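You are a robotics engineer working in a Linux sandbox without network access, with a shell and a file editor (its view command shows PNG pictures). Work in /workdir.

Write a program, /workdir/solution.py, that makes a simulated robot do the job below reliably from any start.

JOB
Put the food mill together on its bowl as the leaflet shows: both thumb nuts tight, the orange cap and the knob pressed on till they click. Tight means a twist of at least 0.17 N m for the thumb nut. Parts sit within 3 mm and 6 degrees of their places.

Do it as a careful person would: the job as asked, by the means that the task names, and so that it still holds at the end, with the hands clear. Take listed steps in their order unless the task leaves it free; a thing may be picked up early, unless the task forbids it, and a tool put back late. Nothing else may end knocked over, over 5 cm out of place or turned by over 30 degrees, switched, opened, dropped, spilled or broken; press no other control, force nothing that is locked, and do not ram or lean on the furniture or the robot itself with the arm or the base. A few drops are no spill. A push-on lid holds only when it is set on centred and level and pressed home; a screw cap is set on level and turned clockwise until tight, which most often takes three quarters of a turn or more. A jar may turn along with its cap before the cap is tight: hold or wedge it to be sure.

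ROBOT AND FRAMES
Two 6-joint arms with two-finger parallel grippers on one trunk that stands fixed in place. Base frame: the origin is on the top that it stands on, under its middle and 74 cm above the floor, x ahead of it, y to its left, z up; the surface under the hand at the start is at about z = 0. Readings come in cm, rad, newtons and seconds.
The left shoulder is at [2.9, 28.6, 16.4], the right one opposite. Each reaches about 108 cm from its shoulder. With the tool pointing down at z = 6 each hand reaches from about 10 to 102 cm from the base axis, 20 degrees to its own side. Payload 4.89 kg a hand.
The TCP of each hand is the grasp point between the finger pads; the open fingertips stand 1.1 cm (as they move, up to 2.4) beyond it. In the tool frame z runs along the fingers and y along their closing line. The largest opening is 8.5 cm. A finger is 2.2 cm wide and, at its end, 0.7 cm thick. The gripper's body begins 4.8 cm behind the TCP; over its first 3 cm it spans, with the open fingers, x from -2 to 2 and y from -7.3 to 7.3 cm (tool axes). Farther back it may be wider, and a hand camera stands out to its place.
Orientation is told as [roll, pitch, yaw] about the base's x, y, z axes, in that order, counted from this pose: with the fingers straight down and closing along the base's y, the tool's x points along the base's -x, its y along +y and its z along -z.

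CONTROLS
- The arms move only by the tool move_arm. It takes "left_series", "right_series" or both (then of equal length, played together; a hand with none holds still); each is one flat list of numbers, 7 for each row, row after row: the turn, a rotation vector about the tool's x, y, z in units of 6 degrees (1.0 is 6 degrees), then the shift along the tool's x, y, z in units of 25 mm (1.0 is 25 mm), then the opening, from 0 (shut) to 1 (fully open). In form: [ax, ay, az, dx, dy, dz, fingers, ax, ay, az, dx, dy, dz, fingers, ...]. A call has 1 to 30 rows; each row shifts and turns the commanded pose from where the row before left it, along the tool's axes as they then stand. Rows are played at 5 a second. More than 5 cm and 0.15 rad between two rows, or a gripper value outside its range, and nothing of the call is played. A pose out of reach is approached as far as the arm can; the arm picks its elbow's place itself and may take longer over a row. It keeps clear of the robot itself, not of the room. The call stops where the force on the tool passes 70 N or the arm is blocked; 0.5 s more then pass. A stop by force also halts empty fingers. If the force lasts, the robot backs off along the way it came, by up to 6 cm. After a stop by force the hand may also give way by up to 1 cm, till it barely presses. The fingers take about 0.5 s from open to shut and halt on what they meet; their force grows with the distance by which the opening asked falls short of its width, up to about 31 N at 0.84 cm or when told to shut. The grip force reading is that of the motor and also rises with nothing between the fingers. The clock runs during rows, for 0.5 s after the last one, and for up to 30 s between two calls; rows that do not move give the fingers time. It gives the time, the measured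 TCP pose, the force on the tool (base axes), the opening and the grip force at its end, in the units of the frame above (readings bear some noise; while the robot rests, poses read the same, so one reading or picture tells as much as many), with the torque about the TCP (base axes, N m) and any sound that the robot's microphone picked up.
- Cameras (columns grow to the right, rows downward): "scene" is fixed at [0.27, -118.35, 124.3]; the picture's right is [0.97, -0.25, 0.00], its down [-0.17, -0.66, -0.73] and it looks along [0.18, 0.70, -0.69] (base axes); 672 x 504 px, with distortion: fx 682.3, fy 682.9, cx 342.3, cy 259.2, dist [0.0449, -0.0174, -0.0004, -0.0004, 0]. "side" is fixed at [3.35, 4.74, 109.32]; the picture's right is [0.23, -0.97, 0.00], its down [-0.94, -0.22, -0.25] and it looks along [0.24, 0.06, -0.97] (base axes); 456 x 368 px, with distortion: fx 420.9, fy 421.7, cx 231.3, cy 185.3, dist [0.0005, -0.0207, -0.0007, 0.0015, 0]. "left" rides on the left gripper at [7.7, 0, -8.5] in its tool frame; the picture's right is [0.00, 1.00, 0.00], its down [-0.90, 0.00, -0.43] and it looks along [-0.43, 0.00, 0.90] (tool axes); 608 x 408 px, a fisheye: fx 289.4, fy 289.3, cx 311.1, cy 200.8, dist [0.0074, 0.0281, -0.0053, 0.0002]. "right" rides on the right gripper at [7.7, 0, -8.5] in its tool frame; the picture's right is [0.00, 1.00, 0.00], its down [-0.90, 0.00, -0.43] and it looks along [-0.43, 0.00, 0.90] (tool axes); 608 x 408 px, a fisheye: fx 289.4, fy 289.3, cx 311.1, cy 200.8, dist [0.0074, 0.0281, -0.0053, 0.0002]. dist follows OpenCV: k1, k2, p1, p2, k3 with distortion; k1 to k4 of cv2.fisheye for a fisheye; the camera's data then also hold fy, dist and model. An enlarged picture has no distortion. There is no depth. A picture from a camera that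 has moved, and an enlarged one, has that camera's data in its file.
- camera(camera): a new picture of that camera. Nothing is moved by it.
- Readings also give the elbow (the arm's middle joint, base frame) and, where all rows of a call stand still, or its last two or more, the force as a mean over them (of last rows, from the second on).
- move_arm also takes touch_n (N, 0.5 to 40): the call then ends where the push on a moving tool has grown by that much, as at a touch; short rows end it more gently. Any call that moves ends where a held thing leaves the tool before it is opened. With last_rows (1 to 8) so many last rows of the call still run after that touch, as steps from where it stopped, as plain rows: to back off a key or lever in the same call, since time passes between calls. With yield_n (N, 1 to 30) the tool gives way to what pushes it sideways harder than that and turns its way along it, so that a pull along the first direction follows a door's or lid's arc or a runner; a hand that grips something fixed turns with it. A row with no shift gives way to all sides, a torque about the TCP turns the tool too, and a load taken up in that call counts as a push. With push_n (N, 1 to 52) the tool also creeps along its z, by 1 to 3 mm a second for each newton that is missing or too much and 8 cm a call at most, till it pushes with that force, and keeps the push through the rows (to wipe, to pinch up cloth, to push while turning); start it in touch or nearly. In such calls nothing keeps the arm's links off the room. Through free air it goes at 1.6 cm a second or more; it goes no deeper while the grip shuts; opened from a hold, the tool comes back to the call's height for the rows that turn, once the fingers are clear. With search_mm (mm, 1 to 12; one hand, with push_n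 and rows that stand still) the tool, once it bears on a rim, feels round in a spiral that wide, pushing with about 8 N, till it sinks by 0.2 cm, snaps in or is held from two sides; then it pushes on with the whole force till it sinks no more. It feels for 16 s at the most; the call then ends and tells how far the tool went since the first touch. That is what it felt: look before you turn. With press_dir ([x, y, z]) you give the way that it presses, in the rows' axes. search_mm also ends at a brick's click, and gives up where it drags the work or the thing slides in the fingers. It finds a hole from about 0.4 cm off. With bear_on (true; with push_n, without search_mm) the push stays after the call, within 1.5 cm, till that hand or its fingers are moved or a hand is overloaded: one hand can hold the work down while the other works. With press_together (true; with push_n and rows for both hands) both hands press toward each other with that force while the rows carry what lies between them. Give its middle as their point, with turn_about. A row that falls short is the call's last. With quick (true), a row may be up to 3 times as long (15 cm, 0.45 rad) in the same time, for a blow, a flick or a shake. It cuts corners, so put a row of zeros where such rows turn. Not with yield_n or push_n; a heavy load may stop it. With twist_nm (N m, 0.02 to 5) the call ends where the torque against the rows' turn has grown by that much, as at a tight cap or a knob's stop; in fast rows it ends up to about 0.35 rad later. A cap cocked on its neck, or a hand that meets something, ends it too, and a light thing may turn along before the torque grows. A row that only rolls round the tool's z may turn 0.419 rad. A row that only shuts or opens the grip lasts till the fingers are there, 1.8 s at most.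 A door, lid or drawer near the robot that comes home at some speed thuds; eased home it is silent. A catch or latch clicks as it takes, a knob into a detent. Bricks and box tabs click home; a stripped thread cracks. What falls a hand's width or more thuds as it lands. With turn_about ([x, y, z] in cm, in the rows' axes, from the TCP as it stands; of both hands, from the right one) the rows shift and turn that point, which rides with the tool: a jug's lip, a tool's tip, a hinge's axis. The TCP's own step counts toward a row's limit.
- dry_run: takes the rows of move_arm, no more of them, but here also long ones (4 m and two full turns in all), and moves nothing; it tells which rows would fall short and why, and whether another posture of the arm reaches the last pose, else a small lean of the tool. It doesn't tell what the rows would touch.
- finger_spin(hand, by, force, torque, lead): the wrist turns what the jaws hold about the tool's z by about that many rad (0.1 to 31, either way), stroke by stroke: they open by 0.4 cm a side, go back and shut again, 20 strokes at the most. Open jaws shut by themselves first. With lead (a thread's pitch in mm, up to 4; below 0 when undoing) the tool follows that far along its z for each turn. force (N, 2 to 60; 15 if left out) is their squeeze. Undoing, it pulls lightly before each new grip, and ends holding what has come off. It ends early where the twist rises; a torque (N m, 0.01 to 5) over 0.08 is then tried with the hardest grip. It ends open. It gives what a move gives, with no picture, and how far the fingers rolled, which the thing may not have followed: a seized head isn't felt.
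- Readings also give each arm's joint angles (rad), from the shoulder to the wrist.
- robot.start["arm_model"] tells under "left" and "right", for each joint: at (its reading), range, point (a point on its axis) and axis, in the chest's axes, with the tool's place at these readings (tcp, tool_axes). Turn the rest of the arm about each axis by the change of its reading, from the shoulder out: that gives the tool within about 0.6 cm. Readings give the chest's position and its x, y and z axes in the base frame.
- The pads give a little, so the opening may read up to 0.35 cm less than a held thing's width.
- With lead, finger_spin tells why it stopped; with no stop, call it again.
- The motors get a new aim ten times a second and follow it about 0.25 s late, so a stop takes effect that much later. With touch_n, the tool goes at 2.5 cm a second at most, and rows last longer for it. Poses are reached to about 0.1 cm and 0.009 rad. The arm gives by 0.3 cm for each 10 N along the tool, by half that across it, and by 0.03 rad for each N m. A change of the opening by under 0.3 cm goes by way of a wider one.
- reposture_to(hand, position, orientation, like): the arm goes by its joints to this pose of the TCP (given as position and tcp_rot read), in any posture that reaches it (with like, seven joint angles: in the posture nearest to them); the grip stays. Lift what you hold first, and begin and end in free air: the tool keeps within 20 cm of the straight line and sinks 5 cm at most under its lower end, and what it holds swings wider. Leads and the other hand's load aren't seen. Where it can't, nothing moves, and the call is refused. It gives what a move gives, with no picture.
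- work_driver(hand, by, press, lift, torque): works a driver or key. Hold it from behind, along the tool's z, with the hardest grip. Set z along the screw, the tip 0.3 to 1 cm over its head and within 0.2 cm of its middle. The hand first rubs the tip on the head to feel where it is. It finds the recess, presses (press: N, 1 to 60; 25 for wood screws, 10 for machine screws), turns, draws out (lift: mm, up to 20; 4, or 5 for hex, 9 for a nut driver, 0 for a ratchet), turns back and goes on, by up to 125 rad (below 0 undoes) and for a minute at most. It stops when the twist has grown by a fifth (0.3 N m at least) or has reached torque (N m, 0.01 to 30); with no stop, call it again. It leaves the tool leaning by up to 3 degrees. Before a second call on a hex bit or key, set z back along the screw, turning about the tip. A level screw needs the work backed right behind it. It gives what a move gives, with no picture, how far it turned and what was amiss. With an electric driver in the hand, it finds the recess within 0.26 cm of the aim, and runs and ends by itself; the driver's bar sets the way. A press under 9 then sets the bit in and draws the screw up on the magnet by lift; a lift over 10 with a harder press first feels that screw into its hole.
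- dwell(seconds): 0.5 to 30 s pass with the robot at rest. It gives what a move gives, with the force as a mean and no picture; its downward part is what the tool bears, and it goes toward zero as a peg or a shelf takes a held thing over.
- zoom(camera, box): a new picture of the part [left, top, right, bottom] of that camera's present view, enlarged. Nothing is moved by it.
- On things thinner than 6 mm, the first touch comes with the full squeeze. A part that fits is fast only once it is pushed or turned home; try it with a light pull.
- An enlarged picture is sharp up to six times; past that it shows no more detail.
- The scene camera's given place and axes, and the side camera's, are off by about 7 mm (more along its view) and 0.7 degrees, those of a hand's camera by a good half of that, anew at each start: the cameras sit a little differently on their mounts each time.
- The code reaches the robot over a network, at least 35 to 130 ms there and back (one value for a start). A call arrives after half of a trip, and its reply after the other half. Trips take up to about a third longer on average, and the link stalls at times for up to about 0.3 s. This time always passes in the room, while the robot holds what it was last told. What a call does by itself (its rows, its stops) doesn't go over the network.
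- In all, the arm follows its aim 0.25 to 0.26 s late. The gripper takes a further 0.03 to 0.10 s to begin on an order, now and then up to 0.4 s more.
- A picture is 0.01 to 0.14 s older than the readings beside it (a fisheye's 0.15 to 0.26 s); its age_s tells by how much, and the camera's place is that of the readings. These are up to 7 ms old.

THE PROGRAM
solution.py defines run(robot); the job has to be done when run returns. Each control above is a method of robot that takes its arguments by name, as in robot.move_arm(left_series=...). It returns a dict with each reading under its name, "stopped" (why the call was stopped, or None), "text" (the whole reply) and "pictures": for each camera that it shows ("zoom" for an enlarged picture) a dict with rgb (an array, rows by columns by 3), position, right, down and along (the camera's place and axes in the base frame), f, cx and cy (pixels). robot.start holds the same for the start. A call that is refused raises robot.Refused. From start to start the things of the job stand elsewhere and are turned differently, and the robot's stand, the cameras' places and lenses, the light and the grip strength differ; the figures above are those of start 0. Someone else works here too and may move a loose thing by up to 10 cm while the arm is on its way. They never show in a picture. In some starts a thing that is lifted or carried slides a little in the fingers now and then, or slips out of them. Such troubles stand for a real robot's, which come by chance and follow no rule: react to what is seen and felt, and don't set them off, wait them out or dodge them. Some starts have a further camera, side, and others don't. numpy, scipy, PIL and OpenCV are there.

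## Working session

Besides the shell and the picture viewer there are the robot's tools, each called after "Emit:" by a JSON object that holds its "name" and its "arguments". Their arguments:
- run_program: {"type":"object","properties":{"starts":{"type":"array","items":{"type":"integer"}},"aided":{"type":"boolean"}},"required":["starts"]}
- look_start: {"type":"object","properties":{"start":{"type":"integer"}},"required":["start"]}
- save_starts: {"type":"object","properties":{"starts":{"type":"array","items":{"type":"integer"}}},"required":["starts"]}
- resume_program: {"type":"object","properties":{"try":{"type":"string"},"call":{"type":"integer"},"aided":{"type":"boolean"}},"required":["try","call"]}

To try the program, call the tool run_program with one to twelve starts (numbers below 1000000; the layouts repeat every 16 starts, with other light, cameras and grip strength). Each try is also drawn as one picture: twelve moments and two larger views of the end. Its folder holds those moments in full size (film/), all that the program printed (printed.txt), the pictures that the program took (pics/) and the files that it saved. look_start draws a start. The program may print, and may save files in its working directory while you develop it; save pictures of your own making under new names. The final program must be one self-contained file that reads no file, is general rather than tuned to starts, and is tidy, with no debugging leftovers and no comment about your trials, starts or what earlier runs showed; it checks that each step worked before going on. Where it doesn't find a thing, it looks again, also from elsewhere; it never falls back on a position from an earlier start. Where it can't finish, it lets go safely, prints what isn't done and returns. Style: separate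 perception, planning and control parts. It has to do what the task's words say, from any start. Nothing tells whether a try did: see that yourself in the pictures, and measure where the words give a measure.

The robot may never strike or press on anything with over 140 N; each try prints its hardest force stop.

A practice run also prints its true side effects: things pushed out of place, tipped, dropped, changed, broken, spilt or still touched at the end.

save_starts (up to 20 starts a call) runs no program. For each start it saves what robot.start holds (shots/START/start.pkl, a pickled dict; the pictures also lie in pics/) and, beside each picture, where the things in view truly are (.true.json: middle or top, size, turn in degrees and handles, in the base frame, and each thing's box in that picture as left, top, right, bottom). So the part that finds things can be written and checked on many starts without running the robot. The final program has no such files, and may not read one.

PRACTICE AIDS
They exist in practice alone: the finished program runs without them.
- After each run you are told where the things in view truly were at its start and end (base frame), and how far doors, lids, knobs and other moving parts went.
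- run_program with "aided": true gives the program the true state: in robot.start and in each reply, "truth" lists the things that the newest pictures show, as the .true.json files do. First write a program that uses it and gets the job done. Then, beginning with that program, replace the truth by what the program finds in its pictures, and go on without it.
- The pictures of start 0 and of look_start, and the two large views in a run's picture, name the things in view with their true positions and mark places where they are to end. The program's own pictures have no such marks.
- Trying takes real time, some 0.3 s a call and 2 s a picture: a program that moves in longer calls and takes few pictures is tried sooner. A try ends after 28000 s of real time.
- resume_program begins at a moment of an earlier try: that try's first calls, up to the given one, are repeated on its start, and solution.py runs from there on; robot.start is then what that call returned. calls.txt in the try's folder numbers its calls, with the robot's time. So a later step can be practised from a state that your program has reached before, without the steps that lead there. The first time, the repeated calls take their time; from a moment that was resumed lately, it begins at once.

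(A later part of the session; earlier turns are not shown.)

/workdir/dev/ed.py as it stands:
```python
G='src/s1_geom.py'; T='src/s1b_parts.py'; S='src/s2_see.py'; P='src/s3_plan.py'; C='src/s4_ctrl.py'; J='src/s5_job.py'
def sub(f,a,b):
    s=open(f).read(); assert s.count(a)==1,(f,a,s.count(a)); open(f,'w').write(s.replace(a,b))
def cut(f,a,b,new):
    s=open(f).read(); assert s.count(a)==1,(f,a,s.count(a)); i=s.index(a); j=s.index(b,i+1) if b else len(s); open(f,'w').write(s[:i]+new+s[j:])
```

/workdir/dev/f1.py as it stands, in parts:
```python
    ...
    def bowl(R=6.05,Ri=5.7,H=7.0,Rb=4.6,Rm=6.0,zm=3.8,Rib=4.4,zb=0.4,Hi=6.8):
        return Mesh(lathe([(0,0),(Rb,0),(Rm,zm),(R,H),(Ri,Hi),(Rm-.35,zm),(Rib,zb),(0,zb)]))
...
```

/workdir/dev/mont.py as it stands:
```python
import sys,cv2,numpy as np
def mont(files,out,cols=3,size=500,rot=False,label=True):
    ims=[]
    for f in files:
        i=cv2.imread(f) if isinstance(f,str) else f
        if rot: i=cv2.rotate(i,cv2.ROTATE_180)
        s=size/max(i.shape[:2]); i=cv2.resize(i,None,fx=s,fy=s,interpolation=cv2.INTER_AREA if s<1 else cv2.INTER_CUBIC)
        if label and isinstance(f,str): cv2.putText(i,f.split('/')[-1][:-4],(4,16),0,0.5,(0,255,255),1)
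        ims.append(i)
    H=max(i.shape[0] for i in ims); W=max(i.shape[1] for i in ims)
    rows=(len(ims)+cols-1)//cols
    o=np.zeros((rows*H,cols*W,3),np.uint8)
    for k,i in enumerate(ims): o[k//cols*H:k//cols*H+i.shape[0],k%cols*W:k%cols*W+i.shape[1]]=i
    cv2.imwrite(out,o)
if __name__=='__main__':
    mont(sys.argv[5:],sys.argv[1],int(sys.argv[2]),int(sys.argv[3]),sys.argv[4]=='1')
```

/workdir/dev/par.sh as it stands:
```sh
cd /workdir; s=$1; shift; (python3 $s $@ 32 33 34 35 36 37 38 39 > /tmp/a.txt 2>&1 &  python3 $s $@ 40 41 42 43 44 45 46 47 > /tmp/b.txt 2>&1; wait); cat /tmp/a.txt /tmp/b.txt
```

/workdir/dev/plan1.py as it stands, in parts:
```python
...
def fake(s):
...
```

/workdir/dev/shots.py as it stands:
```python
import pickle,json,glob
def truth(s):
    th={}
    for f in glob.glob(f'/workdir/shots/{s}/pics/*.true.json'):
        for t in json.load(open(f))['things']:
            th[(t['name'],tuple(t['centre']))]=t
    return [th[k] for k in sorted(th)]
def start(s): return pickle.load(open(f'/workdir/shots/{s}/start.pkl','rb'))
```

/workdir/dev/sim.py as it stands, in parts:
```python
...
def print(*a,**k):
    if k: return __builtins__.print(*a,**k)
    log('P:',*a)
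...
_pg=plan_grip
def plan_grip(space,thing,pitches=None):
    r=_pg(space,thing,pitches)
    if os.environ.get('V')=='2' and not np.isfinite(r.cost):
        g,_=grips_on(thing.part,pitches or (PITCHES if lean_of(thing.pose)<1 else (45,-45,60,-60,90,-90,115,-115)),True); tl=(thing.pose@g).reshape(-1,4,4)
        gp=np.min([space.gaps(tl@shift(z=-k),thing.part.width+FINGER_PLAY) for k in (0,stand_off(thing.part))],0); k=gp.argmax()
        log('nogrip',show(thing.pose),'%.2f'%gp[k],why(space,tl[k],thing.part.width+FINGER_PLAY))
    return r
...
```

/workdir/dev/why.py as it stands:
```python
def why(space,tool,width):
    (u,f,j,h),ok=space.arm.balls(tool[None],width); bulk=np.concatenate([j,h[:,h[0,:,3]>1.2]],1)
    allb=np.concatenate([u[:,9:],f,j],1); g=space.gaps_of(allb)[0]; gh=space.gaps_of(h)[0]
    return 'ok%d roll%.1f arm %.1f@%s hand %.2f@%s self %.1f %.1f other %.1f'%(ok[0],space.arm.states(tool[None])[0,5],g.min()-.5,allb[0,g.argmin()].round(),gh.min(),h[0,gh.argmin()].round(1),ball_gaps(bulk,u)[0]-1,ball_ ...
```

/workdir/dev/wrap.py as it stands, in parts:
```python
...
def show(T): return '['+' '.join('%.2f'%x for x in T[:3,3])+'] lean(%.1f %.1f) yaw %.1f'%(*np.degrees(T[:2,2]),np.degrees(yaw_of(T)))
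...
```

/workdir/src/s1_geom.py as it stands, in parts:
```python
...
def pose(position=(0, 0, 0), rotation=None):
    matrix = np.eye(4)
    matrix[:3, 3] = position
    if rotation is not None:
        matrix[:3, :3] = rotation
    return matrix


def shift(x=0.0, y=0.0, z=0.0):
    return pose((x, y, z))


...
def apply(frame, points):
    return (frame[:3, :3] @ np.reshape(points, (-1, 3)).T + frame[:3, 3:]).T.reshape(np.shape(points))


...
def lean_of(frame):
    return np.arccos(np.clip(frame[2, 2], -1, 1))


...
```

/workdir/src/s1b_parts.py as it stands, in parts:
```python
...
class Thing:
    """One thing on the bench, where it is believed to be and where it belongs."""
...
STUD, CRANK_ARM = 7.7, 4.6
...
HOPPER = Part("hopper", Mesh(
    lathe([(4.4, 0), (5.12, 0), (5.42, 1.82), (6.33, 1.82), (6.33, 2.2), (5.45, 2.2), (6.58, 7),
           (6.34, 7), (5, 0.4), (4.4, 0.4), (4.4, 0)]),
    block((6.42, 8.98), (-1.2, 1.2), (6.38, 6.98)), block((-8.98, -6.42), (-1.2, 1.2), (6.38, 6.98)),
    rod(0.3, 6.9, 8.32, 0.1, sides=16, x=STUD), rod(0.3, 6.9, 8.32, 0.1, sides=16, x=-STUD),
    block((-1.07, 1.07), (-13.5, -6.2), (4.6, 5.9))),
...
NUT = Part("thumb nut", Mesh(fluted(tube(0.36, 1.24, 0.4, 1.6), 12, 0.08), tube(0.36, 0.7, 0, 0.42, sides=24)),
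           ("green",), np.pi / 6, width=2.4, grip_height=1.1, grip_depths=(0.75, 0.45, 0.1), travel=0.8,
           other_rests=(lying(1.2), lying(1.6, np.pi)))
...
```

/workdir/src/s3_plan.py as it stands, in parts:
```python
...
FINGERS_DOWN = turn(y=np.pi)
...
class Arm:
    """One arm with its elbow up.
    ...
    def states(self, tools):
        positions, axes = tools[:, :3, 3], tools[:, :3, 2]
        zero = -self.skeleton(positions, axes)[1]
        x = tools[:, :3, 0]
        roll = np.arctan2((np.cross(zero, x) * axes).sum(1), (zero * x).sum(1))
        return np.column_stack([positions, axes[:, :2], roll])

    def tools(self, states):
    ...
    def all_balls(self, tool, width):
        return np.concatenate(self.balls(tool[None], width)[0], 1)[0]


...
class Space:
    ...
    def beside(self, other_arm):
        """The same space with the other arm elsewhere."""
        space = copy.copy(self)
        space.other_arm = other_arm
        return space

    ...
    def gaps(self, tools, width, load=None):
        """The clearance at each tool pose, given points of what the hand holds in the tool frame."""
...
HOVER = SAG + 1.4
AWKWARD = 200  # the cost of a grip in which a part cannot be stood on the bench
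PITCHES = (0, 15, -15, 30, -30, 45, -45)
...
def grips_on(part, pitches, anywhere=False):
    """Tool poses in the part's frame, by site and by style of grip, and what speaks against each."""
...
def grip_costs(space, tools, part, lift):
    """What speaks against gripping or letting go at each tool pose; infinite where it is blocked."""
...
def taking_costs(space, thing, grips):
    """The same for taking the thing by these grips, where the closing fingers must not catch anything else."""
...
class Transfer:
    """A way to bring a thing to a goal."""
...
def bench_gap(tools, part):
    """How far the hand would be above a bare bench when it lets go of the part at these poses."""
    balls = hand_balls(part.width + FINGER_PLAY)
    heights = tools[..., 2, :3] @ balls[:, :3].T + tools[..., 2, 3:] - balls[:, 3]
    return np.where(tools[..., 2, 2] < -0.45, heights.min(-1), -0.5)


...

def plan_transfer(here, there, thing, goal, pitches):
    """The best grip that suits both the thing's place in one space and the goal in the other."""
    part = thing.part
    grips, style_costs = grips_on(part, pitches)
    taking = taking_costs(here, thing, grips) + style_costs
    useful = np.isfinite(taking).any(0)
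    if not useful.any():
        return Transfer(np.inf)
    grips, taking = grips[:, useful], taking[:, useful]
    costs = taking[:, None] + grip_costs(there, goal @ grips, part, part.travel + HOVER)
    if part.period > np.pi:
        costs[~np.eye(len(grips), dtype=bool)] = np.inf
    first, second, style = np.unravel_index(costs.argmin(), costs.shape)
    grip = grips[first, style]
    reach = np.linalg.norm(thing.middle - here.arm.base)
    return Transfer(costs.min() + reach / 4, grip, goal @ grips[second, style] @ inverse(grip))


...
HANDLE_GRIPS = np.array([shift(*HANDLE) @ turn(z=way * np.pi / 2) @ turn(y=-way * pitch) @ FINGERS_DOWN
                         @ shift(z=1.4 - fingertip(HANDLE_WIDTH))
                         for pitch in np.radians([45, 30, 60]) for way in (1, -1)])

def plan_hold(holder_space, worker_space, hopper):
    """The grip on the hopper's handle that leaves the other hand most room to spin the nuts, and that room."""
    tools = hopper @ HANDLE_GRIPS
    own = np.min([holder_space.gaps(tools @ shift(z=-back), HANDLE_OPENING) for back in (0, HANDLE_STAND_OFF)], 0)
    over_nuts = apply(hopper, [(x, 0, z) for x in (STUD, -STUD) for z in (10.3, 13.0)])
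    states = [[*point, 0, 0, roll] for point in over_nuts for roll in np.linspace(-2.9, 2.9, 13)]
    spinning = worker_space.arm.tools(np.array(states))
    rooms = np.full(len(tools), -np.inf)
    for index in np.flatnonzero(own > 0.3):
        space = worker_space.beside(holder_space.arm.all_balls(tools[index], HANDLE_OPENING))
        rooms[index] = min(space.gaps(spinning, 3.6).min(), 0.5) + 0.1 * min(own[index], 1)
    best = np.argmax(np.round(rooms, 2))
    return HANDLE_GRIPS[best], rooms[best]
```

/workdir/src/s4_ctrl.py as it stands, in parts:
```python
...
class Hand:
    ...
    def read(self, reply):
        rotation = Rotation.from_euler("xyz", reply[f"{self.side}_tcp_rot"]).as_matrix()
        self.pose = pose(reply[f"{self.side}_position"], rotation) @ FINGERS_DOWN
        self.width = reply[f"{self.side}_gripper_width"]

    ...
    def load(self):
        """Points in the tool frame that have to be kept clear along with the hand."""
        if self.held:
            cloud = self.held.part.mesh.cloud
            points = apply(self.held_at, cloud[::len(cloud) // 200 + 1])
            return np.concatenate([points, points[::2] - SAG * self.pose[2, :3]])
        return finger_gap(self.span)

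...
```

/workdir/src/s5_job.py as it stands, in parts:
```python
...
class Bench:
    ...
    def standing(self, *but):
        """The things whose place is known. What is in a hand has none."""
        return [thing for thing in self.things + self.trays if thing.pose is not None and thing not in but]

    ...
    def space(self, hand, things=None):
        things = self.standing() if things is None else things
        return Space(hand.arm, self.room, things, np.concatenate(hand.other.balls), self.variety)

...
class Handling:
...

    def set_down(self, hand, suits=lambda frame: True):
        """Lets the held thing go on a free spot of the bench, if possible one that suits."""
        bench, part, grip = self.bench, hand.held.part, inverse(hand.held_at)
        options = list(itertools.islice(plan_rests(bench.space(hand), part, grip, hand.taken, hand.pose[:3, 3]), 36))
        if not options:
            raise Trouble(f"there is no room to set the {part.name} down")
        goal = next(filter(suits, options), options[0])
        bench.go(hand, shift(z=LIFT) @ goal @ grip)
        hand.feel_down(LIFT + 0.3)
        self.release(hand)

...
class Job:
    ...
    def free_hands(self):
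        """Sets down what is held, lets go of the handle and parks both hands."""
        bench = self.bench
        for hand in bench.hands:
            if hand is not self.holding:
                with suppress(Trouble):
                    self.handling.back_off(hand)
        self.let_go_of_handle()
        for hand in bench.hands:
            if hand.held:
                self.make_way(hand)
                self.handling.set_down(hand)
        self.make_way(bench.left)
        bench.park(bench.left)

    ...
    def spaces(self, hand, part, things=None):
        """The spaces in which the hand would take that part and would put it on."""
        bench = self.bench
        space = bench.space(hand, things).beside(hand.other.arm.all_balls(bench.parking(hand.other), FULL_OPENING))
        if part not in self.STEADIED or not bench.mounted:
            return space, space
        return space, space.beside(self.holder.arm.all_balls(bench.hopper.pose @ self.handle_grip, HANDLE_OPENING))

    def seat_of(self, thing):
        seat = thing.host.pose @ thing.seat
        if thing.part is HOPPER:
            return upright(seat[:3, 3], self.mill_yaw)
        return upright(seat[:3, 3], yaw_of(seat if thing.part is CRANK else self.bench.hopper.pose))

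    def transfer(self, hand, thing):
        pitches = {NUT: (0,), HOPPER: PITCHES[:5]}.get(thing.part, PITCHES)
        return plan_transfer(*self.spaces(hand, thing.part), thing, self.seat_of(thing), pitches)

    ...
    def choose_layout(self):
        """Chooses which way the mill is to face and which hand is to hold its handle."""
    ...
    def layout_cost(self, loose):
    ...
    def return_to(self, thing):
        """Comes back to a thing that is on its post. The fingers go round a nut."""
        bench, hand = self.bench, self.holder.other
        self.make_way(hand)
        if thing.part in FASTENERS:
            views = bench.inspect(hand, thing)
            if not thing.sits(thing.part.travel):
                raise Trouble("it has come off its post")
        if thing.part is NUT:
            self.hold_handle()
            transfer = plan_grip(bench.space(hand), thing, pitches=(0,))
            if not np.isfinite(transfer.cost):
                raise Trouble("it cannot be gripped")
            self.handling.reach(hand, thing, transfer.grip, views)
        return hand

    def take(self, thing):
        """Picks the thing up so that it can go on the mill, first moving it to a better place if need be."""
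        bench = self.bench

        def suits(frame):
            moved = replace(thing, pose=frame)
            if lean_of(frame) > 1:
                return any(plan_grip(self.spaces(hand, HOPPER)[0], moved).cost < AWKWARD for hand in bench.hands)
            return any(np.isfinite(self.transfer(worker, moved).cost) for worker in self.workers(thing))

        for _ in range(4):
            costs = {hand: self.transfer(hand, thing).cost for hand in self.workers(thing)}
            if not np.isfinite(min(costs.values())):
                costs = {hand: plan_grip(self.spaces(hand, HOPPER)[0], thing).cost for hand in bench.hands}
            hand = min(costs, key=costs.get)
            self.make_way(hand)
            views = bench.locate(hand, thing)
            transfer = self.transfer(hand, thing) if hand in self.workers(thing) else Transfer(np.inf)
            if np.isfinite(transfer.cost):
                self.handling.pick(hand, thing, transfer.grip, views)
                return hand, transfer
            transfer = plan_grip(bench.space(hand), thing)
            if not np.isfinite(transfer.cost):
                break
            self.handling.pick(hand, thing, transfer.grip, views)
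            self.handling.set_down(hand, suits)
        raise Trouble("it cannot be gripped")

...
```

```bash
cd /workdir; export OMP_NUM_THREADS=1; cat > /tmp/e.py <<'E'
exec(open('/workdir/dev/ed.py').read())
cut(P,'def plan_grip(space','def plan_transfer','''def plan_grip(space, thing, straight=False):
    """The best grip on the thing where it is, if need be aslant or with the edges of the pads.

    One that has fallen is always gripped aslant, so that it can be stood up.
    """
    pitches = (0,) if straight else PITCHES if lean_of(thing.pose) < 1 else (45, -45, 60, -60, 90, -90, 115, -115)
    centred, style_costs = grips_on(thing.part, pitches, anywhere=True)
    best = Transfer(np.inf)
    for aside in (0,) if straight or thing.part is HOPPER else (0, 0.5, -0.5):
        grips = centred @ shift(x=aside)
        costs = taking_costs(space, thing, grips) + style_costs + 30 * abs(aside)
        costs += AWKWARD * (bench_gap(grips, thing.part) < 0.1)
        if costs.min() < best.cost:
            best = Transfer(costs.min(), grips.reshape(-1, 4, 4)[costs.argmin()])
        if best.cost < 45 + 2 * space.variety:
            break
    return best


''')
sub(J,"pitches=(0,))","straight=True)")
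sub('dev/sim.py',"def plan_grip(space,thing,pitches=None):\n    r=_pg(space,thing,pitches)","def plan_grip(space,thing,straight=False):\n    r=_pg(space,thing,straight); pitches=(0,) if straight else None")
E
python3 /tmp/e.py; cat > dev/q.py <<'E'
__name__='x'
exec(open('/workdir/dev/plan1.py').read()); exec(open('/workdir/dev/why.py').read())
job=fake(8); b=job.bench; t=b.things[7]
for h in b.hands:
    t0=time.time(); r=plan_grip(job.spaces(h,HOPPER)[0],t); print(r.cost,r.grip is not None and show(r.grip),time.time()-t0)
job=fake(13); b=job.bench
for t in b.standing(): print(t.part.name,show(t.pose))
print(b.room.back,show(b.room.leaflet))
loose=b.things[2:]
for holder in b.hands:
    for sw in (0,20,-20,45,-45,70,-70,95,-95):
        job.holder,job.mill_yaw=holder,np.radians(sw)+np.pi*(holder is b.left)
        c=job.layout_cost(loose)
        placed=Thing(HOPPER,pose=job.seat_of(b.hopper)); spaces={hand: job.spaces(hand, HOPPER, [*b.standing(b.hopper), placed])[0] for hand in b.hands}
        g,room=plan_hold(spaces[holder], spaces[holder.other], placed.pose)
        print(holder.side,sw,'%.0f room %.2f'%(c,room),[round(job.transfer(h,b.hopper).cost,0) for h in b.hands],why(spaces[holder],placed.pose@g,5))
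E
python3 dev/q.py
```

```text
34.82213396820357 [-0.035 0.061 2.769] lean(-7.4 12.8) yaw 120.0 0.8346157073974609
35.97135963667192 [-0.035 0.061 2.769] lean(-7.4 12.8) yaw 120.0 0.4713754653930664
bowl [19.400 8.300 0.000] lean(0.0 0.0) yaw 69.0
hopper [28.821 38.342 0.440] lean(0.0 0.0) yaw -178.0
sieve disc [29.400 25.100 0.450] lean(0.0 0.0) yaw -86.0
paddle [37.500 -12.450 0.425] lean(0.0 0.0) yaw -90.0
sleeve [21.300 -2.600 0.050] lean(0.0 0.0) yaw -7.0
bridge bar [30.000 -18.000 1.300] lean(0.0 0.0) yaw -90.0
thumb nut [16.900 -20.100 0.000] lean(0.0 0.0) yaw -159.0
thumb nut [36.200 3.900 0.000] lean(0.0 0.0) yaw -129.0
crank [53.819 -19.327 0.066] lean(-6.9 1.2) yaw 170.0
orange cap [24.600 -27.600 0.400] lean(0.0 0.0) yaw 65.0
knob [17.200 -7.600 0.050] lean(0.0 0.0) yaw 126.0
large tray [32.800 34.200 0.000] lean(0.0 0.0) yaw -86.0
small tray [33.000 -18.000 0.000] lean(0.0 0.0) yaw -90.0
69.0 [48.451 6.532 0.000] lean(0.0 0.0) yaw 1.0
left 0 inf room -inf [np.float64(9.0), np.float64(38.0)] ok0 roll2.6 arm -10.9@[-8.  0. 26.  6.] hand 1.43@[22.5 20.6 10.7  0.6] self -8.4 15.1 other 9.5
left 20 inf room -inf [np.float64(10.0), np.float64(39.0)] ok0 roll1.8 arm -3.9@[-23.   9.   6.   6.] hand 1.43@[18.2 20.9 10.7  0.6] self -8.9 16.4 other 31.4
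left -20 189 room -1.11 [np.float64(9.0), np.float64(40.0)] ok1 roll2.1 arm 2.5@[-1. 27. 28.  5.] hand 1.43@[20.2 19.6 10.7  0.6] self 2.7 15.4 other 25.1
left 45 inf room -inf [np.float64(11.0), np.float64(40.0)] ok0 roll-0.1 arm -4.8@[-13.  69.  43.   6.] hand 1.43@[13.  19.2 10.7  0.6] self -8.8 10.1 other 33.1
left -45 177 room -0.96 [np.float64(12.0), np.float64(54.0)] ok1 roll2.3 arm 2.5@[ 1. 29. 30.  5.] hand 1.43@[24.9 18.2 10.7  0.6] self 12.4 15.0 other 31.4
left 70 82 room 0.47 [np.float64(12.0), np.float64(41.0)] ok1 roll-1.1 arm 2.5@[-8. 44. 30.  5.] hand 1.43@[ 9.  15.4 10.7  0.6] self 3.0 4.4 other 24.9
left -70 inf room -inf [np.float64(13.0), np.float64(inf)] ok1 roll2.7 arm -1.5@[43. 35. 35.  5.] hand 1.43@[32.   9.5 10.7  0.6] self 21.6 15.0 other 33.4
left 95 inf room -inf [np.float64(13.0), np.float64(46.0)] ok1 roll-1.8 arm -3.5@[-11.   6.  30.   5.] hand -3.08@[ 2.5  2.2 16.5  2.6] self 14.3 2.7 other 13.4
left -95 inf room -inf [np.float64(9.0), np.float64(inf)] ok1 roll2.9 arm -5.1@[49. 23. 35.  5.] hand 1.43@[31.3  4.1 10.7  0.6] self 25.2 14.0 other 26.8
right 0 312 room -2.09 [np.float64(14.0), np.float64(inf)] ok1 roll-0.9 arm 2.5@[ -5. -33.  30.   5.] hand 1.43@[22.5 -2.6 10.7  0.6] self 6.8 11.8 other 22.4
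right 20 296 room -1.90 [np.float64(12.0), np.float64(inf)] ok1 roll-1.6 arm 2.5@[ -0. -30.  30.   5.] hand 1.43@[20.6 -4.3 10.7  0.6] self 8.5 16.3 other 25.7
right -20 218 room -1.27 [np.float64(15.0), np.float64(inf)] ok1 roll-0.3 arm 2.5@[ -6. -35.  30.   5.] hand 1.43@[18.6 -3.  10.7  0.6] self 5.6 10.6 other 21.0
right 45 209 room -1.28 [np.float64(11.0), np.float64(inf)] ok1 roll-1.9 arm 2.5@[ -0. -30.  31.   5.] hand 1.43@[29.3  2.8 10.7  0.6] self 19.3 15.0 other 22.0
right -45 inf room -inf [np.float64(14.0), np.float64(49.0)] ok1 roll0.4 arm -2.0@[ 4. -7. 20.  5.] hand -1.72@[ 3.9 -0.7 16.5  2.6] self 6.7 8.2 other 17.7
right 70 inf room -inf [np.float64(9.0), np.float64(inf)] ok1 roll-2.4 arm -3.6@[ 47. -19.  34.   5.] hand 1.43@[29.8  1.2 10.7  0.6] self 25.1 16.2 other 20.6
right -70 inf room -inf [np.float64(14.0), np.float64(47.0)] ok1 roll1.1 arm -9.1@[-4. -0. 24.  5.] hand -7.08@[-4.3 -0.3 12.3  3.4] self 16.0 4.4 other 11.1
right 95 inf room -inf [np.float64(10.0), np.float64(inf)] ok1 roll-2.7 arm -6.2@[48. -7. 37.  4.] hand 1.43@[31.9  6.2 10.7  0.6] self 25.2 15.1 other 15.5
right -95 inf room -inf [np.float64(13.0), np.float64(46.0)] ok1 roll1.8 arm -8.2@[-9.  1. 30.  5.] hand -1.37@[ 1.7  5.2 16.5  2.6] self 23.7 2.8 other 0.5
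```

```bash
cd /workdir; export OMP_NUM_THREADS=1; V=2 python3 dev/sim.py 1 0 0 9 | cut -c1-250
```

```text
== 9/1 calls 1041 pics 285 rows 4071 cpu 102 right 20
  nogrip [23.008 25.149 0.621] lean(0.0 0.0) yaw -90.0 -1.79 ok1 roll-0.8 arm 0.8@[24. 21. 17.  5.] hand -1.79@[25.9 14.2 11.8  3.4] self 26.0 9.5 other -1.1
  nogrip [23.008 25.149 0.621] lean(0.0 0.0) yaw -90.0 -1.68 ok1 roll-0.8 arm -1.6@[25. 18. 15.  5.] hand -1.68@[28.6 22.  10.1  2.6] self 25.4 11.6 other 0.6
  nogrip [23.008 25.149 0.621] lean(0.0 0.0) yaw -90.0 -0.24 ok1 roll-1.7 arm 1.3@[29. 21. 15.  5.] hand 0.16@[22.5 23.3  1.5  0.4] self 25.5 14.7 other 1.2
  nogrip [23.008 25.149 0.621] lean(0.0 0.0) yaw -90.0 -0.24 ok1 roll-1.7 arm 1.3@[29. 21. 15.  5.] hand 0.16@[22.5 23.3  1.5  0.4] self 25.5 14.7 other 1.2
  nogrip [23.008 25.149 0.621] lean(0.0 0.0) yaw -90.0 -0.19 ok1 roll-1.7 arm 1.3@[29. 21. 15.  5.] hand 0.16@[22.5 23.3  1.5  0.4] self 25.5 14.7 other 1.2
  nogrip [16.563 -1.692 -0.088] lean(0.0 0.0) yaw 58.0 0.39 ok1 roll1.5 arm 2.5@[  3. -28.  30.   5.] hand 0.39@[19.1 -1.3  0.8  0.4] self 4.1 17.3 other 21.1
  nogrip [23.008 25.149 0.621] lean(0.0 0.0) yaw -90.0 -0.25 ok1 roll-1.7 arm 1.3@[29. 21. 15.  5.] hand 0.16@[22.5 23.3  1.5  0.4] self 25.5 14.7 other 1.2
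  rests thumb nut [0.063 -0.063 2.678] lean(0.0 -0.0) yaw 135.0 [33.654 -18.220 0.380] lean(0.0 0.0) yaw 24.0 0.5166564317314316 [ 34. -18.   6.] ok1 roll1.1 arm 2.5@[  1. -29.  31.   5.] hand 0.13@[ 27.8 -21.2   0.9   0.4] self 7.8 11.8 other 32.3
  rests thumb nut [0.016 -0.009 2.704] lean(0.0 -0.0) yaw 150.0 [36.040 -33.992 -0.034] lean(0.0 0.0) yaw -0.0 0.5426020027138846 [ 36. -34.   6.] ok1 roll0.8 arm 2.5@[  1. -29.  31.   5.] hand 0.10@[ 31.2 -17.9   0.9   0.4] self 7.8 11.8 other 33.2
  rests thumb nut [0.009 -0.005 2.720] lean(0.0 -0.0) yaw 150.0 [35.930 -34.034 -0.084] lean(0.0 0.0) yaw -0.0 0.559099388214089 [ 36. -34.   6.] ok1 roll0.8 arm 2.5@[  1. -29.  31.   5.] hand 0.16@[ 30.5 -17.5   0.9   0.4] self 7.8 11.8 other 33.2
  rests thumb nut [-0.035 0.020 2.707] lean(0.0 -0.0) yaw 150.0 [36.041 -33.942 0.018] lean(0.0 0.0) yaw -0.0 0.5454986890379566 [ 36. -34.   6.] ok1 roll0.8 arm 2.5@[  1. -29.  31.   5.] hand 0.16@[ 31.2 -17.9   0.9   0.4] self 7.8 11.8 other 33.2
  P: thumb nut: it cannot be gripped
  rests thumb nut [-0.000 -0.034 2.712] lean(0.0 0.0) yaw -90.0 [36.009 -34.063 0.040] lean(0.0 0.0) yaw 0.0 0.5509608638128535 [ 36. -34.   6.] ok1 roll-1.3 arm 2.5@[  1. -29.  31.   5.] hand 0.17@[ 32.4 -20.    0.9   0.4] self 7.8 7.8 other 33.2
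  rests thumb nut [-0.004 0.013 2.652] lean(-0.0 0.0) yaw -75.0 [36.026 -34.070 -0.024] lean(0.0 0.0) yaw -150.0 0.49088479167346877 [ 36. -34.   6.] ok1 roll-1.5 arm 2.5@[  1. -29.  31.   5.] hand 0.09@[ 27.4 -19.8   0.9   0.4] self 7.8 8.7 other 33
  P: Not done: thumb nut, thumb nut, crank, orange cap, knob.
```

```bash
cd /workdir; export OMP_NUM_THREADS=1; cat > dev/q.py <<'E'
__name__='x'
exec(open('/workdir/dev/plan1.py').read()); exec(open('/workdir/dev/why.py').read())
for s in (13,9):
  job=fake(s); b=job.bench; print(s,show(b.bowl.pose),b.room.back)
  loose=b.things[2:]
  for holder in b.hands:
    for sw in (0,20,-20,-32,45,-45,57,70,-70):
        job.holder,job.mill_yaw=holder,np.radians(sw)+np.pi*(holder is b.left)
        c=job.layout_cost(loose)
        if not np.isfinite(c): continue
        placed=Thing(HOPPER,pose=job.seat_of(b.hopper)); spaces={hand: job.spaces(hand, HOPPER, [*b.standing(b.hopper), placed])[0] for hand in b.hands}
        g,room=plan_hold(spaces[holder], spaces[holder.other], placed.pose)
        sp=spaces[holder.other].beside(holder.arm.all_balls(placed.pose@g,5))
        over=apply(placed.pose,[(x,0,z) for x in (STUD,-STUD) for z in (10.3,13)]); st=np.array([[*p,0,0,r] for p in over for r in np.linspace(-2.9,2.9,13)]); tools=sp.arm.tools(st)
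        gp=sp.gaps(tools,3.6); k=gp.argmin()
        print(holder.side,sw,'grip',np.argmin([abs(x-g).sum() for x in HANDLE_GRIPS]),'%.0f room %.2f'%(c,room),st[k,:3].round(),why(sp,tools[k],3.6),'bad rolls',(gp<0).reshape(4,13).sum(1))
E
python3 dev/q.py; grep -h "spin(" runs/030_start48/trace.txt; python3 - <<'E'
import pickle
lg=pickle.load(open('/workdir/runs/030_start48/log.pkl','rb'))
for i,(n,k,r) in enumerate(lg):
    if n=='finger_spin': print(i,k,lg[i-1][2].get('right_joint angles',[0]*7)[-1],r['right_joint angles'][-1],r['text'][:0],{x:r[x] for x in r if x in('stopped','fingers rolled')})
E
```

```text
13 [19.400 8.300 0.000] lean(0.0 0.0) yaw 69.0 69.0
left -20 grip 2 189 room -1.11 [27.  6. 15.] ok1 roll2.4 arm 2.5@[ -4. -32.  30.   5.] hand 1.08@[24.5  4.7 13.7  0.4] self 24.1 10.0 other -1.2 bad rolls [13 13  2  0]
left -32 grip 2 209 room -1.28 [13. 12. 16.] ok1 roll-2.4 arm 0.4@[ 9.  1. 40.  5.] hand 1.07@[13.2 10.1 13.7  0.4] self 25.1 11.8 other -1.4 bad rolls [1 0 1 0]
left -45 grip 2 177 room -0.96 [25.  3. 16.] ok1 roll2.9 arm 2.5@[ -4. -33.  31.   5.] hand 1.09@[22.5  3.  13.7  0.4] self 22.8 10.8 other -1.1 bad rolls [2 0 2 0]
left 70 grip 0 82 room 0.47 [22. 16. 16.] ok1 roll1.9 arm 2.5@[ -4. -32.  30.   5.] hand 1.08@[19.9 14.7 13.7  0.4] self 25.3 10.1 other 0.4 bad rolls [0 0 0 0]
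right 0 grip 2 312 room -2.09 [12.  8. 16.] ok1 roll-1.4 arm 2.5@[-8. 38. 30.  5.] hand -2.19@[ 4.   4.6 25.7  3.4] self 15.5 11.0 other 2.5 bad rolls [2 0 3 1]
right 20 grip 0 296 room -1.90 [12.  6. 16.] ok1 roll-1.4 arm 2.5@[-8. 38. 30.  5.] hand -2.00@[ 4.4  2.2 25.7  3.4] self 16.9 11.0 other 5.7 bad rolls [0 0 2 2]
right -20 grip 2 218 room -1.27 [27.  6. 16.] ok1 roll-1.4 arm 2.5@[-4. 33. 30.  5.] hand 1.08@[25.8  7.8 13.7  0.4] self 19.4 11.0 other -1.4 bad rolls [1 0 3 1]
right -32 grip 2 228 room -1.34 [13. 12. 16.] ok1 roll-2.4 arm 2.5@[-9. 38. 29.  5.] hand 1.08@[15.1 13.1 13.7  0.4] self 13.5 10.0 other -1.4 bad rolls [2 0 1 0]
right 45 grip 2 209 room -1.28 [25. 14. 16.] ok1 roll-2.4 arm 2.5@[-6. 33. 30.  5.] hand 1.08@[22.5 13.9 13.7  0.4] self 15.3 10.0 other -1.4 bad rolls [1 0 3 2]
9 [26.200 9.600 0.000] lean(0.0 0.0) yaw -165.0 64.0
left 0 grip 2 341 room -2.25 [34. 10. 16.] ok1 roll-2.9 arm -2.3@[39. -8. 40.  5.] hand 1.10@[32.7 11.4 13.7  0.4] self 25.4 11.8 other 2.5 bad rolls [ 2  0 13 13]
left -20 grip 4 236 room -1.28 [33.  7. 15.] ok1 roll-2.9 arm -1.4@[ 38. -11.  40.   5.] hand 1.10@[32.9  9.2 13.7  0.4] self 25.4 11.8 other 7.6 bad rolls [ 0  0 13 13]
right 0 grip 0 80 room 0.60 [34. 10. 16.] ok1 roll0.5 arm 2.5@[-2. 31. 31.  5.] hand 1.08@[32.5  7.8 13.7  0.4] self 20.0 8.2 other 6.1 bad rolls [0 0 0 0]
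right 20 grip 4 71 room 0.60 [33. 12. 16.] ok1 roll-0.5 arm 2.5@[-2. 31. 30.  5.] hand 1.08@[32.6 10.1 13.7  0.4] self 18.7 11.8 other 7.2 bad rolls [0 0 0 0]
right -20 grip 2 304 room -1.22 [19. 12. 16.] ok1 roll-2.4 arm 2.5@[-7. 35. 29.  5.] hand 1.07@[21.  13.3 13.7  0.4] self 14.6 10.0 other -1.3 bad rolls [2 0 2 0]
right -32 grip 2 283 room -1.12 [33.  6. 16.] ok1 roll-1.0 arm 2.5@[-2. 31. 31.  5.] hand 1.10@[32.8  7.8 13.7  0.4] self 21.2 11.8 other -1.2 bad rolls [2 0 2 0]
right -45 grip 2 264 room -1.28 [21. 15. 16.] ok1 roll-1.9 arm 2.5@[-7. 34. 29.  5.] hand 1.08@[23.1 15.3 13.7  0.4] self 13.7 10.1 other -1.4 bad rolls [1 0 1 0]
#349 t635 spin(31,0.20) -> False z15.82 19.373
#350 t707 spin(31,0.20) -> True z15.51 16.633
#351 t718 spin(1.00,0.30) -> True z15.52 0.017
#413 t875 spin(31,0.20) -> False z15.64 19.373
#414 t948 spin(31,0.20) -> True z15.35 16.633
#415 t960 spin(1.00,0.30) -> True z15.31 0.017
349 {'hand': 'right', 'by': 31, 'force': 15, 'lead': 1.0, 'torque': 0.2} 2.119 2.641  {'stopped': None, 'fingers rolled': 19.373}
350 {'hand': 'right', 'by': 31, 'force': 15, 'lead': 1.0, 'torque': 0.2} 2.641 -0.572  {'stopped': 'the twist at the wrist rose to the torque asked for', 'fingers rolled': 16.633}
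351 {'hand': 'right', 'by': 1.0, 'force': 15, 'lead': 1.0, 'torque': 0.3} -0.572 -0.375  {'stopped': 'the twist at the wrist rose to the torque asked for', 'fingers rolled': 0.017}
413 {'hand': 'right', 'by': 31, 'force': 15, 'lead': 1.0, 'torque': 0.2} 2.124 2.649  {'stopped': None, 'fingers rolled': 19.373}
414 {'hand': 'right', 'by': 31, 'force': 15, 'lead': 1.0, 'torque': 0.2} 2.649 -0.48  {'stopped': 'the twist at the wrist rose to the torque asked for', 'fingers rolled': 16.633}
415 {'hand': 'right', 'by': 1.0, 'force': 15, 'lead': 1.0, 'torque': 0.3} -0.48 -0.178  {'stopped': 'the twist at the wrist rose to the torque asked for', 'fingers rolled': 0.017}
```

```bash
cd /workdir; export OMP_NUM_THREADS=1; cat > dev/q.py <<'E'
exec(open('/workdir/dev/lib.py').read())
for d in sorted(glob.glob('/workdir/runs/030_*'))+sorted(glob.glob('/workdir/runs/02[5-9]_*')):
    try: lg=pickle.load(open(d+'/log.pkl','rb'))
    except Exception: continue
    out=[]
    for i,(n,k,r) in enumerate(lg):
        if n=='finger_spin':
            s=k['hand']; p=next(x for _,_,x in lg[i-1::-1] if 'time' in x)
            arm=Arm(np.add(lg[0][2]['chest position'],lg[0][2]['arm_model'][s]['point'][0]))
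            T=pose(p[s+'_position'],Rotation.from_euler('xyz',p[s+'_tcp_rot']).as_matrix())@FINGERS_DOWN
            out.append('%s%.2f(%.2f)>%.2f:%.1f'%(s[0],p[s+'_joint angles'][-1],arm.states(T[None])[0,5],r[s+'_joint angles'][-1],r['fingers rolled']))
    if out: print(d[-11:],' '.join(out[:6]))
print(lg[0][2]['arm_model']['left']['range'])
E
python3 dev/q.py
```

```text
030_start48 r2.12(2.12)>2.64:19.4 r2.64(2.64)>-0.57:16.6 r-0.57(-0.57)>-0.38:0.0 r2.12(2.13)>2.65:19.4 r2.65(2.65)>-0.48:16.6 r-0.48(-0.48)>-0.18:0.0
030_start49 r1.90(1.90)>2.61:19.5 r2.61(2.61)>-0.53:16.6 r-0.53(-0.53)>0.47:1.0 r1.87(1.88)>2.58:16.4 r2.58(2.58)>2.57:18.9 r2.57(2.57)>-0.46:3.2
030_start50 l-1.92(1.91)>-2.61:19.5 l-2.61(2.61)>0.78:16.2 l0.78(-0.78)>0.54:0.2 l-2.36(2.36)>-2.70:19.2 l-2.70(2.70)>0.28:16.6 l0.28(-0.28)>0.18:0.0
030_start51 r1.60(1.60)>2.65:19.9 r2.65(2.65)>-0.22:15.8 r-0.22(-0.22)>-0.07:0.0 r2.11(2.11)>2.63:19.4 r2.63(2.63)>-0.40:16.6 r-0.40(-0.40)>-0.35:0.0
030_start52 l-1.94(1.94)>-2.64:19.5 l-2.64(2.64)>0.68:16.2 l0.68(-0.68)>0.51:0.0 l-1.90(1.90)>-2.60:19.5 l-2.60(2.60)>0.75:16.2 l0.75(-0.75)>0.67:0.0
030_start53 r1.92(1.92)>2.62:19.5 r2.62(2.62)>-0.90:16.2 r-0.90(-0.90)>-0.81:0.0 r2.13(2.13)>2.65:19.4 r2.65(2.65)>-0.47:16.6 r-0.47(-0.47)>-0.36:0.0
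030_start54 r1.94(1.94)>2.64:19.5 r2.64(2.64)>-0.93:16.2 r-0.93(-0.93)>-0.55:0.1 r1.94(1.94)>2.64:19.5 r2.64(2.64)>-0.79:16.2 r-0.79(-0.79)>-0.75:0.0
030_start56 l-2.10(2.10)>-2.63:19.4 l-2.63(2.63)>0.62:16.2 l0.62(-0.62)>0.45:0.0 l-1.18(1.18)>-2.57:17.1 l-2.57(2.57)>-2.58:18.9 l-2.58(2.58)>0.48:0.0
030_start57 l-1.95(1.95)>-2.64:19.5 l-2.64(2.64)>0.68:16.2 l0.68(-0.68)>0.58:0.0 l-2.09(2.09)>-2.61:19.4 l-2.61(2.61)>0.67:16.2 l0.67(-0.67)>0.59:0.0
030_start58 r1.92(1.92)>2.62:19.5 r2.62(2.63)>-0.65:16.2 r-0.65(-0.65)>0.39:1.0 r1.89(1.89)>2.60:19.5 r2.60(2.60)>-0.07:17.1 r-0.07(-0.07)>0.05:0.0
030_start59 r2.09(2.08)>2.62:19.4 r2.62(2.62)>-0.62:16.6 r-0.62(-0.62)>-0.30:0.2 r2.04(2.04)>2.56:19.4 r2.56(2.57)>-0.55:16.6 r-0.55(-0.55)>-0.35:0.0
028_start17 r1.92(1.92)>2.61:19.5 r2.61(2.61)>-0.78:17.2 r-0.78(-0.78)>0.89:1.1 r0.89(0.90)>2.39:1.5
029_start19 r2.09(2.09)>2.62:19.4 r2.62(2.61)>-0.62:16.6 r-0.56(-0.56)>-0.48:0.0 r-0.47(-0.47)>-0.45:0.0 r-0.44(-0.44)>-0.42:0.0 r-0.02(-0.02)>0.01:0.0
029_start21 r1.90(1.90)>2.60:19.5 r2.60(2.60)>-0.83:16.3 r-0.82(-0.82)>-0.81:0.0 r-0.79(-0.79)>-0.77:0.0 r-0.75(-0.76)>-0.74:0.0 r-0.07(-0.07)>-0.04:0.0
029_start26 r1.95(1.95)>2.63:19.5 r2.63(2.63)>-0.66:16.2 r-0.64(-0.64)>-0.57:0.0 r-0.49(-0.49)>-0.48:0.0 r-0.47(-0.47)>-0.46:0.0 r-0.10(-0.10)>0.06:0.0
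029_start28 r1.96(1.96)>2.66:19.5 r2.66(2.66)>-0.54:16.6 r-0.53(-0.53)>-0.48:0.0 r-0.46(-0.46)>-0.42:0.0 r-0.41(-0.41)>-0.40:0.0 r-0.01(-0.01)>0.14:0.0
[[-2.96706, 2.96706], [-1.65806, 1.95477], [0.0, 0.0], [0.03491, 2.86234], [-1.15192, 4.76475], [-2.96706, 2.96706], [-3.05433, 3.05433]]
```

```bash
cd /workdir; export OMP_NUM_THREADS=1; cat > /tmp/e.py <<'E'
exec(open('/workdir/dev/ed.py').read())
sub(P,"for roll in np.linspace(-2.9, 2.9, 13)]","for roll in SPIN_ROLLS]")
sub(P,"\n\ndef plan_hold(","SPIN_ROLLS = np.linspace(-1.1, 2.8, 11)  # where the last joint passes while it spins a nut\n\n\ndef plan_hold(")
sub('dev/sim.py',"np.linspace(-2.9,2.9,13)","SPIN_ROLLS")
sub(J,'''    def set_down(self, hand, suits=lambda frame: True):
        """Lets the held thing go on a free spot of the bench, if possible one that suits."""''','''    def set_down(self, hand, near, suits=lambda frame: True):
        """Lets the held thing go on a free spot of the bench near that point, if possible one that suits."""''')
sub(J,"hand.taken, hand.pose[:3, 3]), 36))","hand.taken, near), 45))")
sub(J,"                self.handling.set_down(hand)\n","                self.handling.set_down(hand, hand.pose[:3, 3])\n")
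sub(J,"            self.handling.set_down(hand, suits)\n","            self.handling.set_down(hand, (hand.pose[:3, 3] + bench.bowl.middle) / 2, suits)\n")
E
python3 /tmp/e.py; bash dev/par.sh dev/plan1.py
```

```text
0 t14 left yaw 160 grip 0 hopp l14 disc l17 padd r10 slee r19 bar r18 nut r29 nut rinf(stage ['32', '30']) cran r41 cap r30 knob r20 t22
1 t4 left yaw 160 grip 0 hopp l10 disc l9 padd r23 slee r15 bar r18 nut rinf(stage ['72', '23']) nut r10 cran r39 cap r65 knob r22 t13
2 t38 right yaw -20 grip 0 hopp l16 disc l9 padd l21 slee r18 bar l19 nut l17 nut l23 cran l38 cap r14 knob r49 t47
3 t6 left yaw 160 grip 0 hopp l11 disc l9 padd l20 slee r16 bar r18 nut r9 nut r14 cran r44 cap r34 knob r9 t18
4 t40 right yaw 20 grip 0 hopp l16 disc l8 padd r18 slee r32 bar l22 nut l12 nut l11 cran linf(stage ['45', '14']) cap l51 knob l14 t49
5 t4 left yaw 160 grip 0 hopp l10 disc l9 padd r15 slee r18 bar r19 nut r11 nut r12 cran r36 cap r29 knob r16 t13
6 t18 left yaw 160 grip 4 hopp l16 disc l10 padd r8 slee r16 bar r18 nut rinf(stage ['34', '29']) nut r17 cran r66 cap r20 knob r15 t27
7 t3 left yaw 180 grip 0 hopp l12 disc l9 padd r18 slee r25 bar r17 nut r8 nut r10 cran r36 cap r13 knob r15 t12
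8 t28 right yaw 0 grip 0 hopp l16 disc l30 padd r28 slee r29 bar l20 nut l25 nut linf(stage ['35', '36']) cran l29 cap r15 knob l41 t37
9 t21 right yaw 20 grip 4 hopp l22 disc l30 padd r16 slee r28 bar l21 nut linf(stage ['23', '2']) nut l19 cran linf(stage ['68', '24']) cap r14 knob r37 t28
10 t11 left yaw 160 grip 0 hopp l11 disc l10 padd l17 slee l26 bar r19 nut rinf(stage ['28', '23']) nut rinf(stage ['18', '17']) cran r32 cap r25 knob r16 t22
11 t36 left yaw 160 grip 0 hopp l11 disc l34 padd r18 slee r25 bar r17 nut r8 nut r23 cran r49 cap r49 knob r10 t43
12 t39 right yaw -45 grip 0 hopp l13 disc l9 padd l16 slee r17 bar l20 nut linf(stage ['28', '42']) nut linf(stage ['38', '40']) cran linf(stage ['56', '23']) cap r13 knob r25 t49
13 t31 left yaw 250 grip 0 hopp l12 disc l8 padd r14 slee r25 bar r14 nut rinf(stage ['64', '23']) nut r15 cran rinf(stage ['48', '48']) cap r43 knob r10 t40
14 t36 left yaw 180 grip 0 hopp l11 disc l13 padd r37 slee l28 bar r16 nut r10 nut r18 cran r42 cap r46 knob r11 t43
15 t40 left yaw 160 grip 0 hopp l15 disc l9 padd r16 slee r13 bar r18 nut rinf(stage ['40', '23']) nut rinf(stage ['38', '46']) cran r35 cap l19 knob r14 t51
```

```bash
cd /workdir; export OMP_NUM_THREADS=1; (python3 dev/sim.py 1 0 0 13 8 > /tmp/a.txt & python3 dev/sim.py 1 0 0 9 12 15 > /tmp/b.txt; wait); cat /tmp/a.txt /tmp/b.txt | cut -c1-330
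```

```text
== 13/1 calls 542 pics 149 rows 2012 cpu 193 left 250
  slow route 8
  slow route 15
  slow route 8
  slow route 23
  slow route 8
  route: there is no clear way for the arm ['put_on', 'make_way', 'park'] ok1 roll-1.3 arm 2.5@[-7. 49. 30.  5.] hand 2.56@[ 6.4 16.1 12.9  0.4] self 6.2 4.4 other 2.9 -> ok1 roll0.4 arm 2.5@[ 2. 25. 26.  5.] hand 3.00@[27.8 39.9 28.4  0.4] self 13.9 8.3 other 6
  slow route 23
  slow route 8
  slow route 8
  slow route 25
  
== 8/1 calls 530 pics 146 rows 2137 cpu 66 right 0
  slow route 8
  
== 9/1 calls 1020 pics 258 rows 4072 cpu 105 right 20
  P: thumb nut: it cannot be gripped
  P: thumb nut: it cannot be gripped
  P: thumb nut: it cannot be gripped
  P: thumb nut: it cannot be gripped
  P: thumb nut: it cannot be gripped
  P: thumb nut: it cannot be gripped
  P: thumb nut: it cannot be gripped
  P: Stopped: gave up on the thumb nut.
  P: Not done: thumb nut, thumb nut, crank, orange cap, knob.
  
== 12/1 calls 571 pics 153 rows 2172 cpu 77 right -45
  HIT -0.5 ['run', 'get_bearings', 'line'] left ok1 roll-0.0 arm 2.5@[ 2. 28. 30.  5.] hand -0.50@[50.1 27.2 41.5  3.2] self 25.1 10.8 other 17.5
  
== 15/1 calls 546 pics 148 rows 2108 cpu 78 left 160
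  slow route 6
  
```

```bash
cd /workdir; export OMP_NUM_THREADS=1; cat > dev/q.py <<'E'
__name__='x'
exec(open('/workdir/dev/plan1.py').read()); exec(open('/workdir/dev/why.py').read())
job=fake(9); b=job.bench; job.choose_layout()
for t in b.things[1:6]: t.pose=job.seat_of(t); t.seated=True
h=job.holder.other
for t in b.things[6:9]:
    here,there=job.spaces(h,t.part); grips,st=grips_on(t.part,(0,) if t.part is NUT else PITCHES); goal=job.seat_of(t)
    c=grip_costs(there,goal@grips,t.part,t.part.travel+HOVER); c2=taking_costs(here,t,grips)
    print(t.part.name,show(t.pose),show(goal),np.isfinite(c).sum(),np.isfinite(c2).sum())
    g=here.gaps(t.pose@grips[:,0],4.1); print(why(here,t.pose@grips[g.argmax(),0],4.1))
t=b.things[6]
for y in range(-20,30,5):
    print(y,[ 'x' if np.isfinite(job.transfer(h,replace(t,pose=shift(x,y,0))).cost) else '.' for x in range(12,46,4)])
E
python3 dev/q.py
```

```text
thumb nut [33.700 -18.200 0.400] lean(0.0 0.0) yaw 24.0 [33.436 12.234 12.800] lean(0.0 0.0) yaw 20.0 69 0
ok1 roll2.6 arm 2.0@[36.  1. 30.  4.] hand 0.54@[ 35.3 -16.2   1.3   0.4] self 25.6 11.8 other 7.1
thumb nut [16.500 -1.700 0.000] lean(0.0 0.0) yaw 58.0 [18.964 6.966 12.800] lean(0.0 0.0) yaw 20.0 66 15
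ok1 roll2.9 arm 2.5@[-4. 32. 30.  5.] hand 0.53@[14.2 -2.8  0.9  0.4] self 17.5 11.8 other 11.1
crank [30.538 -35.101 0.066] lean(-6.9 -0.9) yaw -173.0 [26.200 9.600 12.820] lean(0.0 0.0) yaw 20.0 16 0
ok1 roll-1.3 arm -3.2@[ 7.  5. 42.  6.] hand 0.41@[ 29.4 -32.8   0.8   0.4] self 25.4 10.5 other -4.1
-20 ['.', '.', '.', '.', 'x', '.', '.', '.', '.']
-15 ['.', '.', 'x', 'x', 'x', '.', '.', '.', '.']
-10 ['.', '.', 'x', 'x', 'x', 'x', '.', '.', '.']
-5 ['.', 'x', 'x', '.', '.', '.', '.', '.', '.']
0 ['.', '.', '.', '.', '.', '.', '.', '.', '.']
5 ['.', '.', '.', '.', '.', '.', '.', '.', '.']
10 ['x', '.', '.', '.', '.', '.', '.', '.', '.']
15 ['x', '.', '.', '.', '.', '.', '.', '.', '.']
20 ['.', '.', '.', '.', '.', '.', '.', '.', '.']
25 ['.', '.', '.', '.', 'x', 'x', 'x', '.', '.']
```

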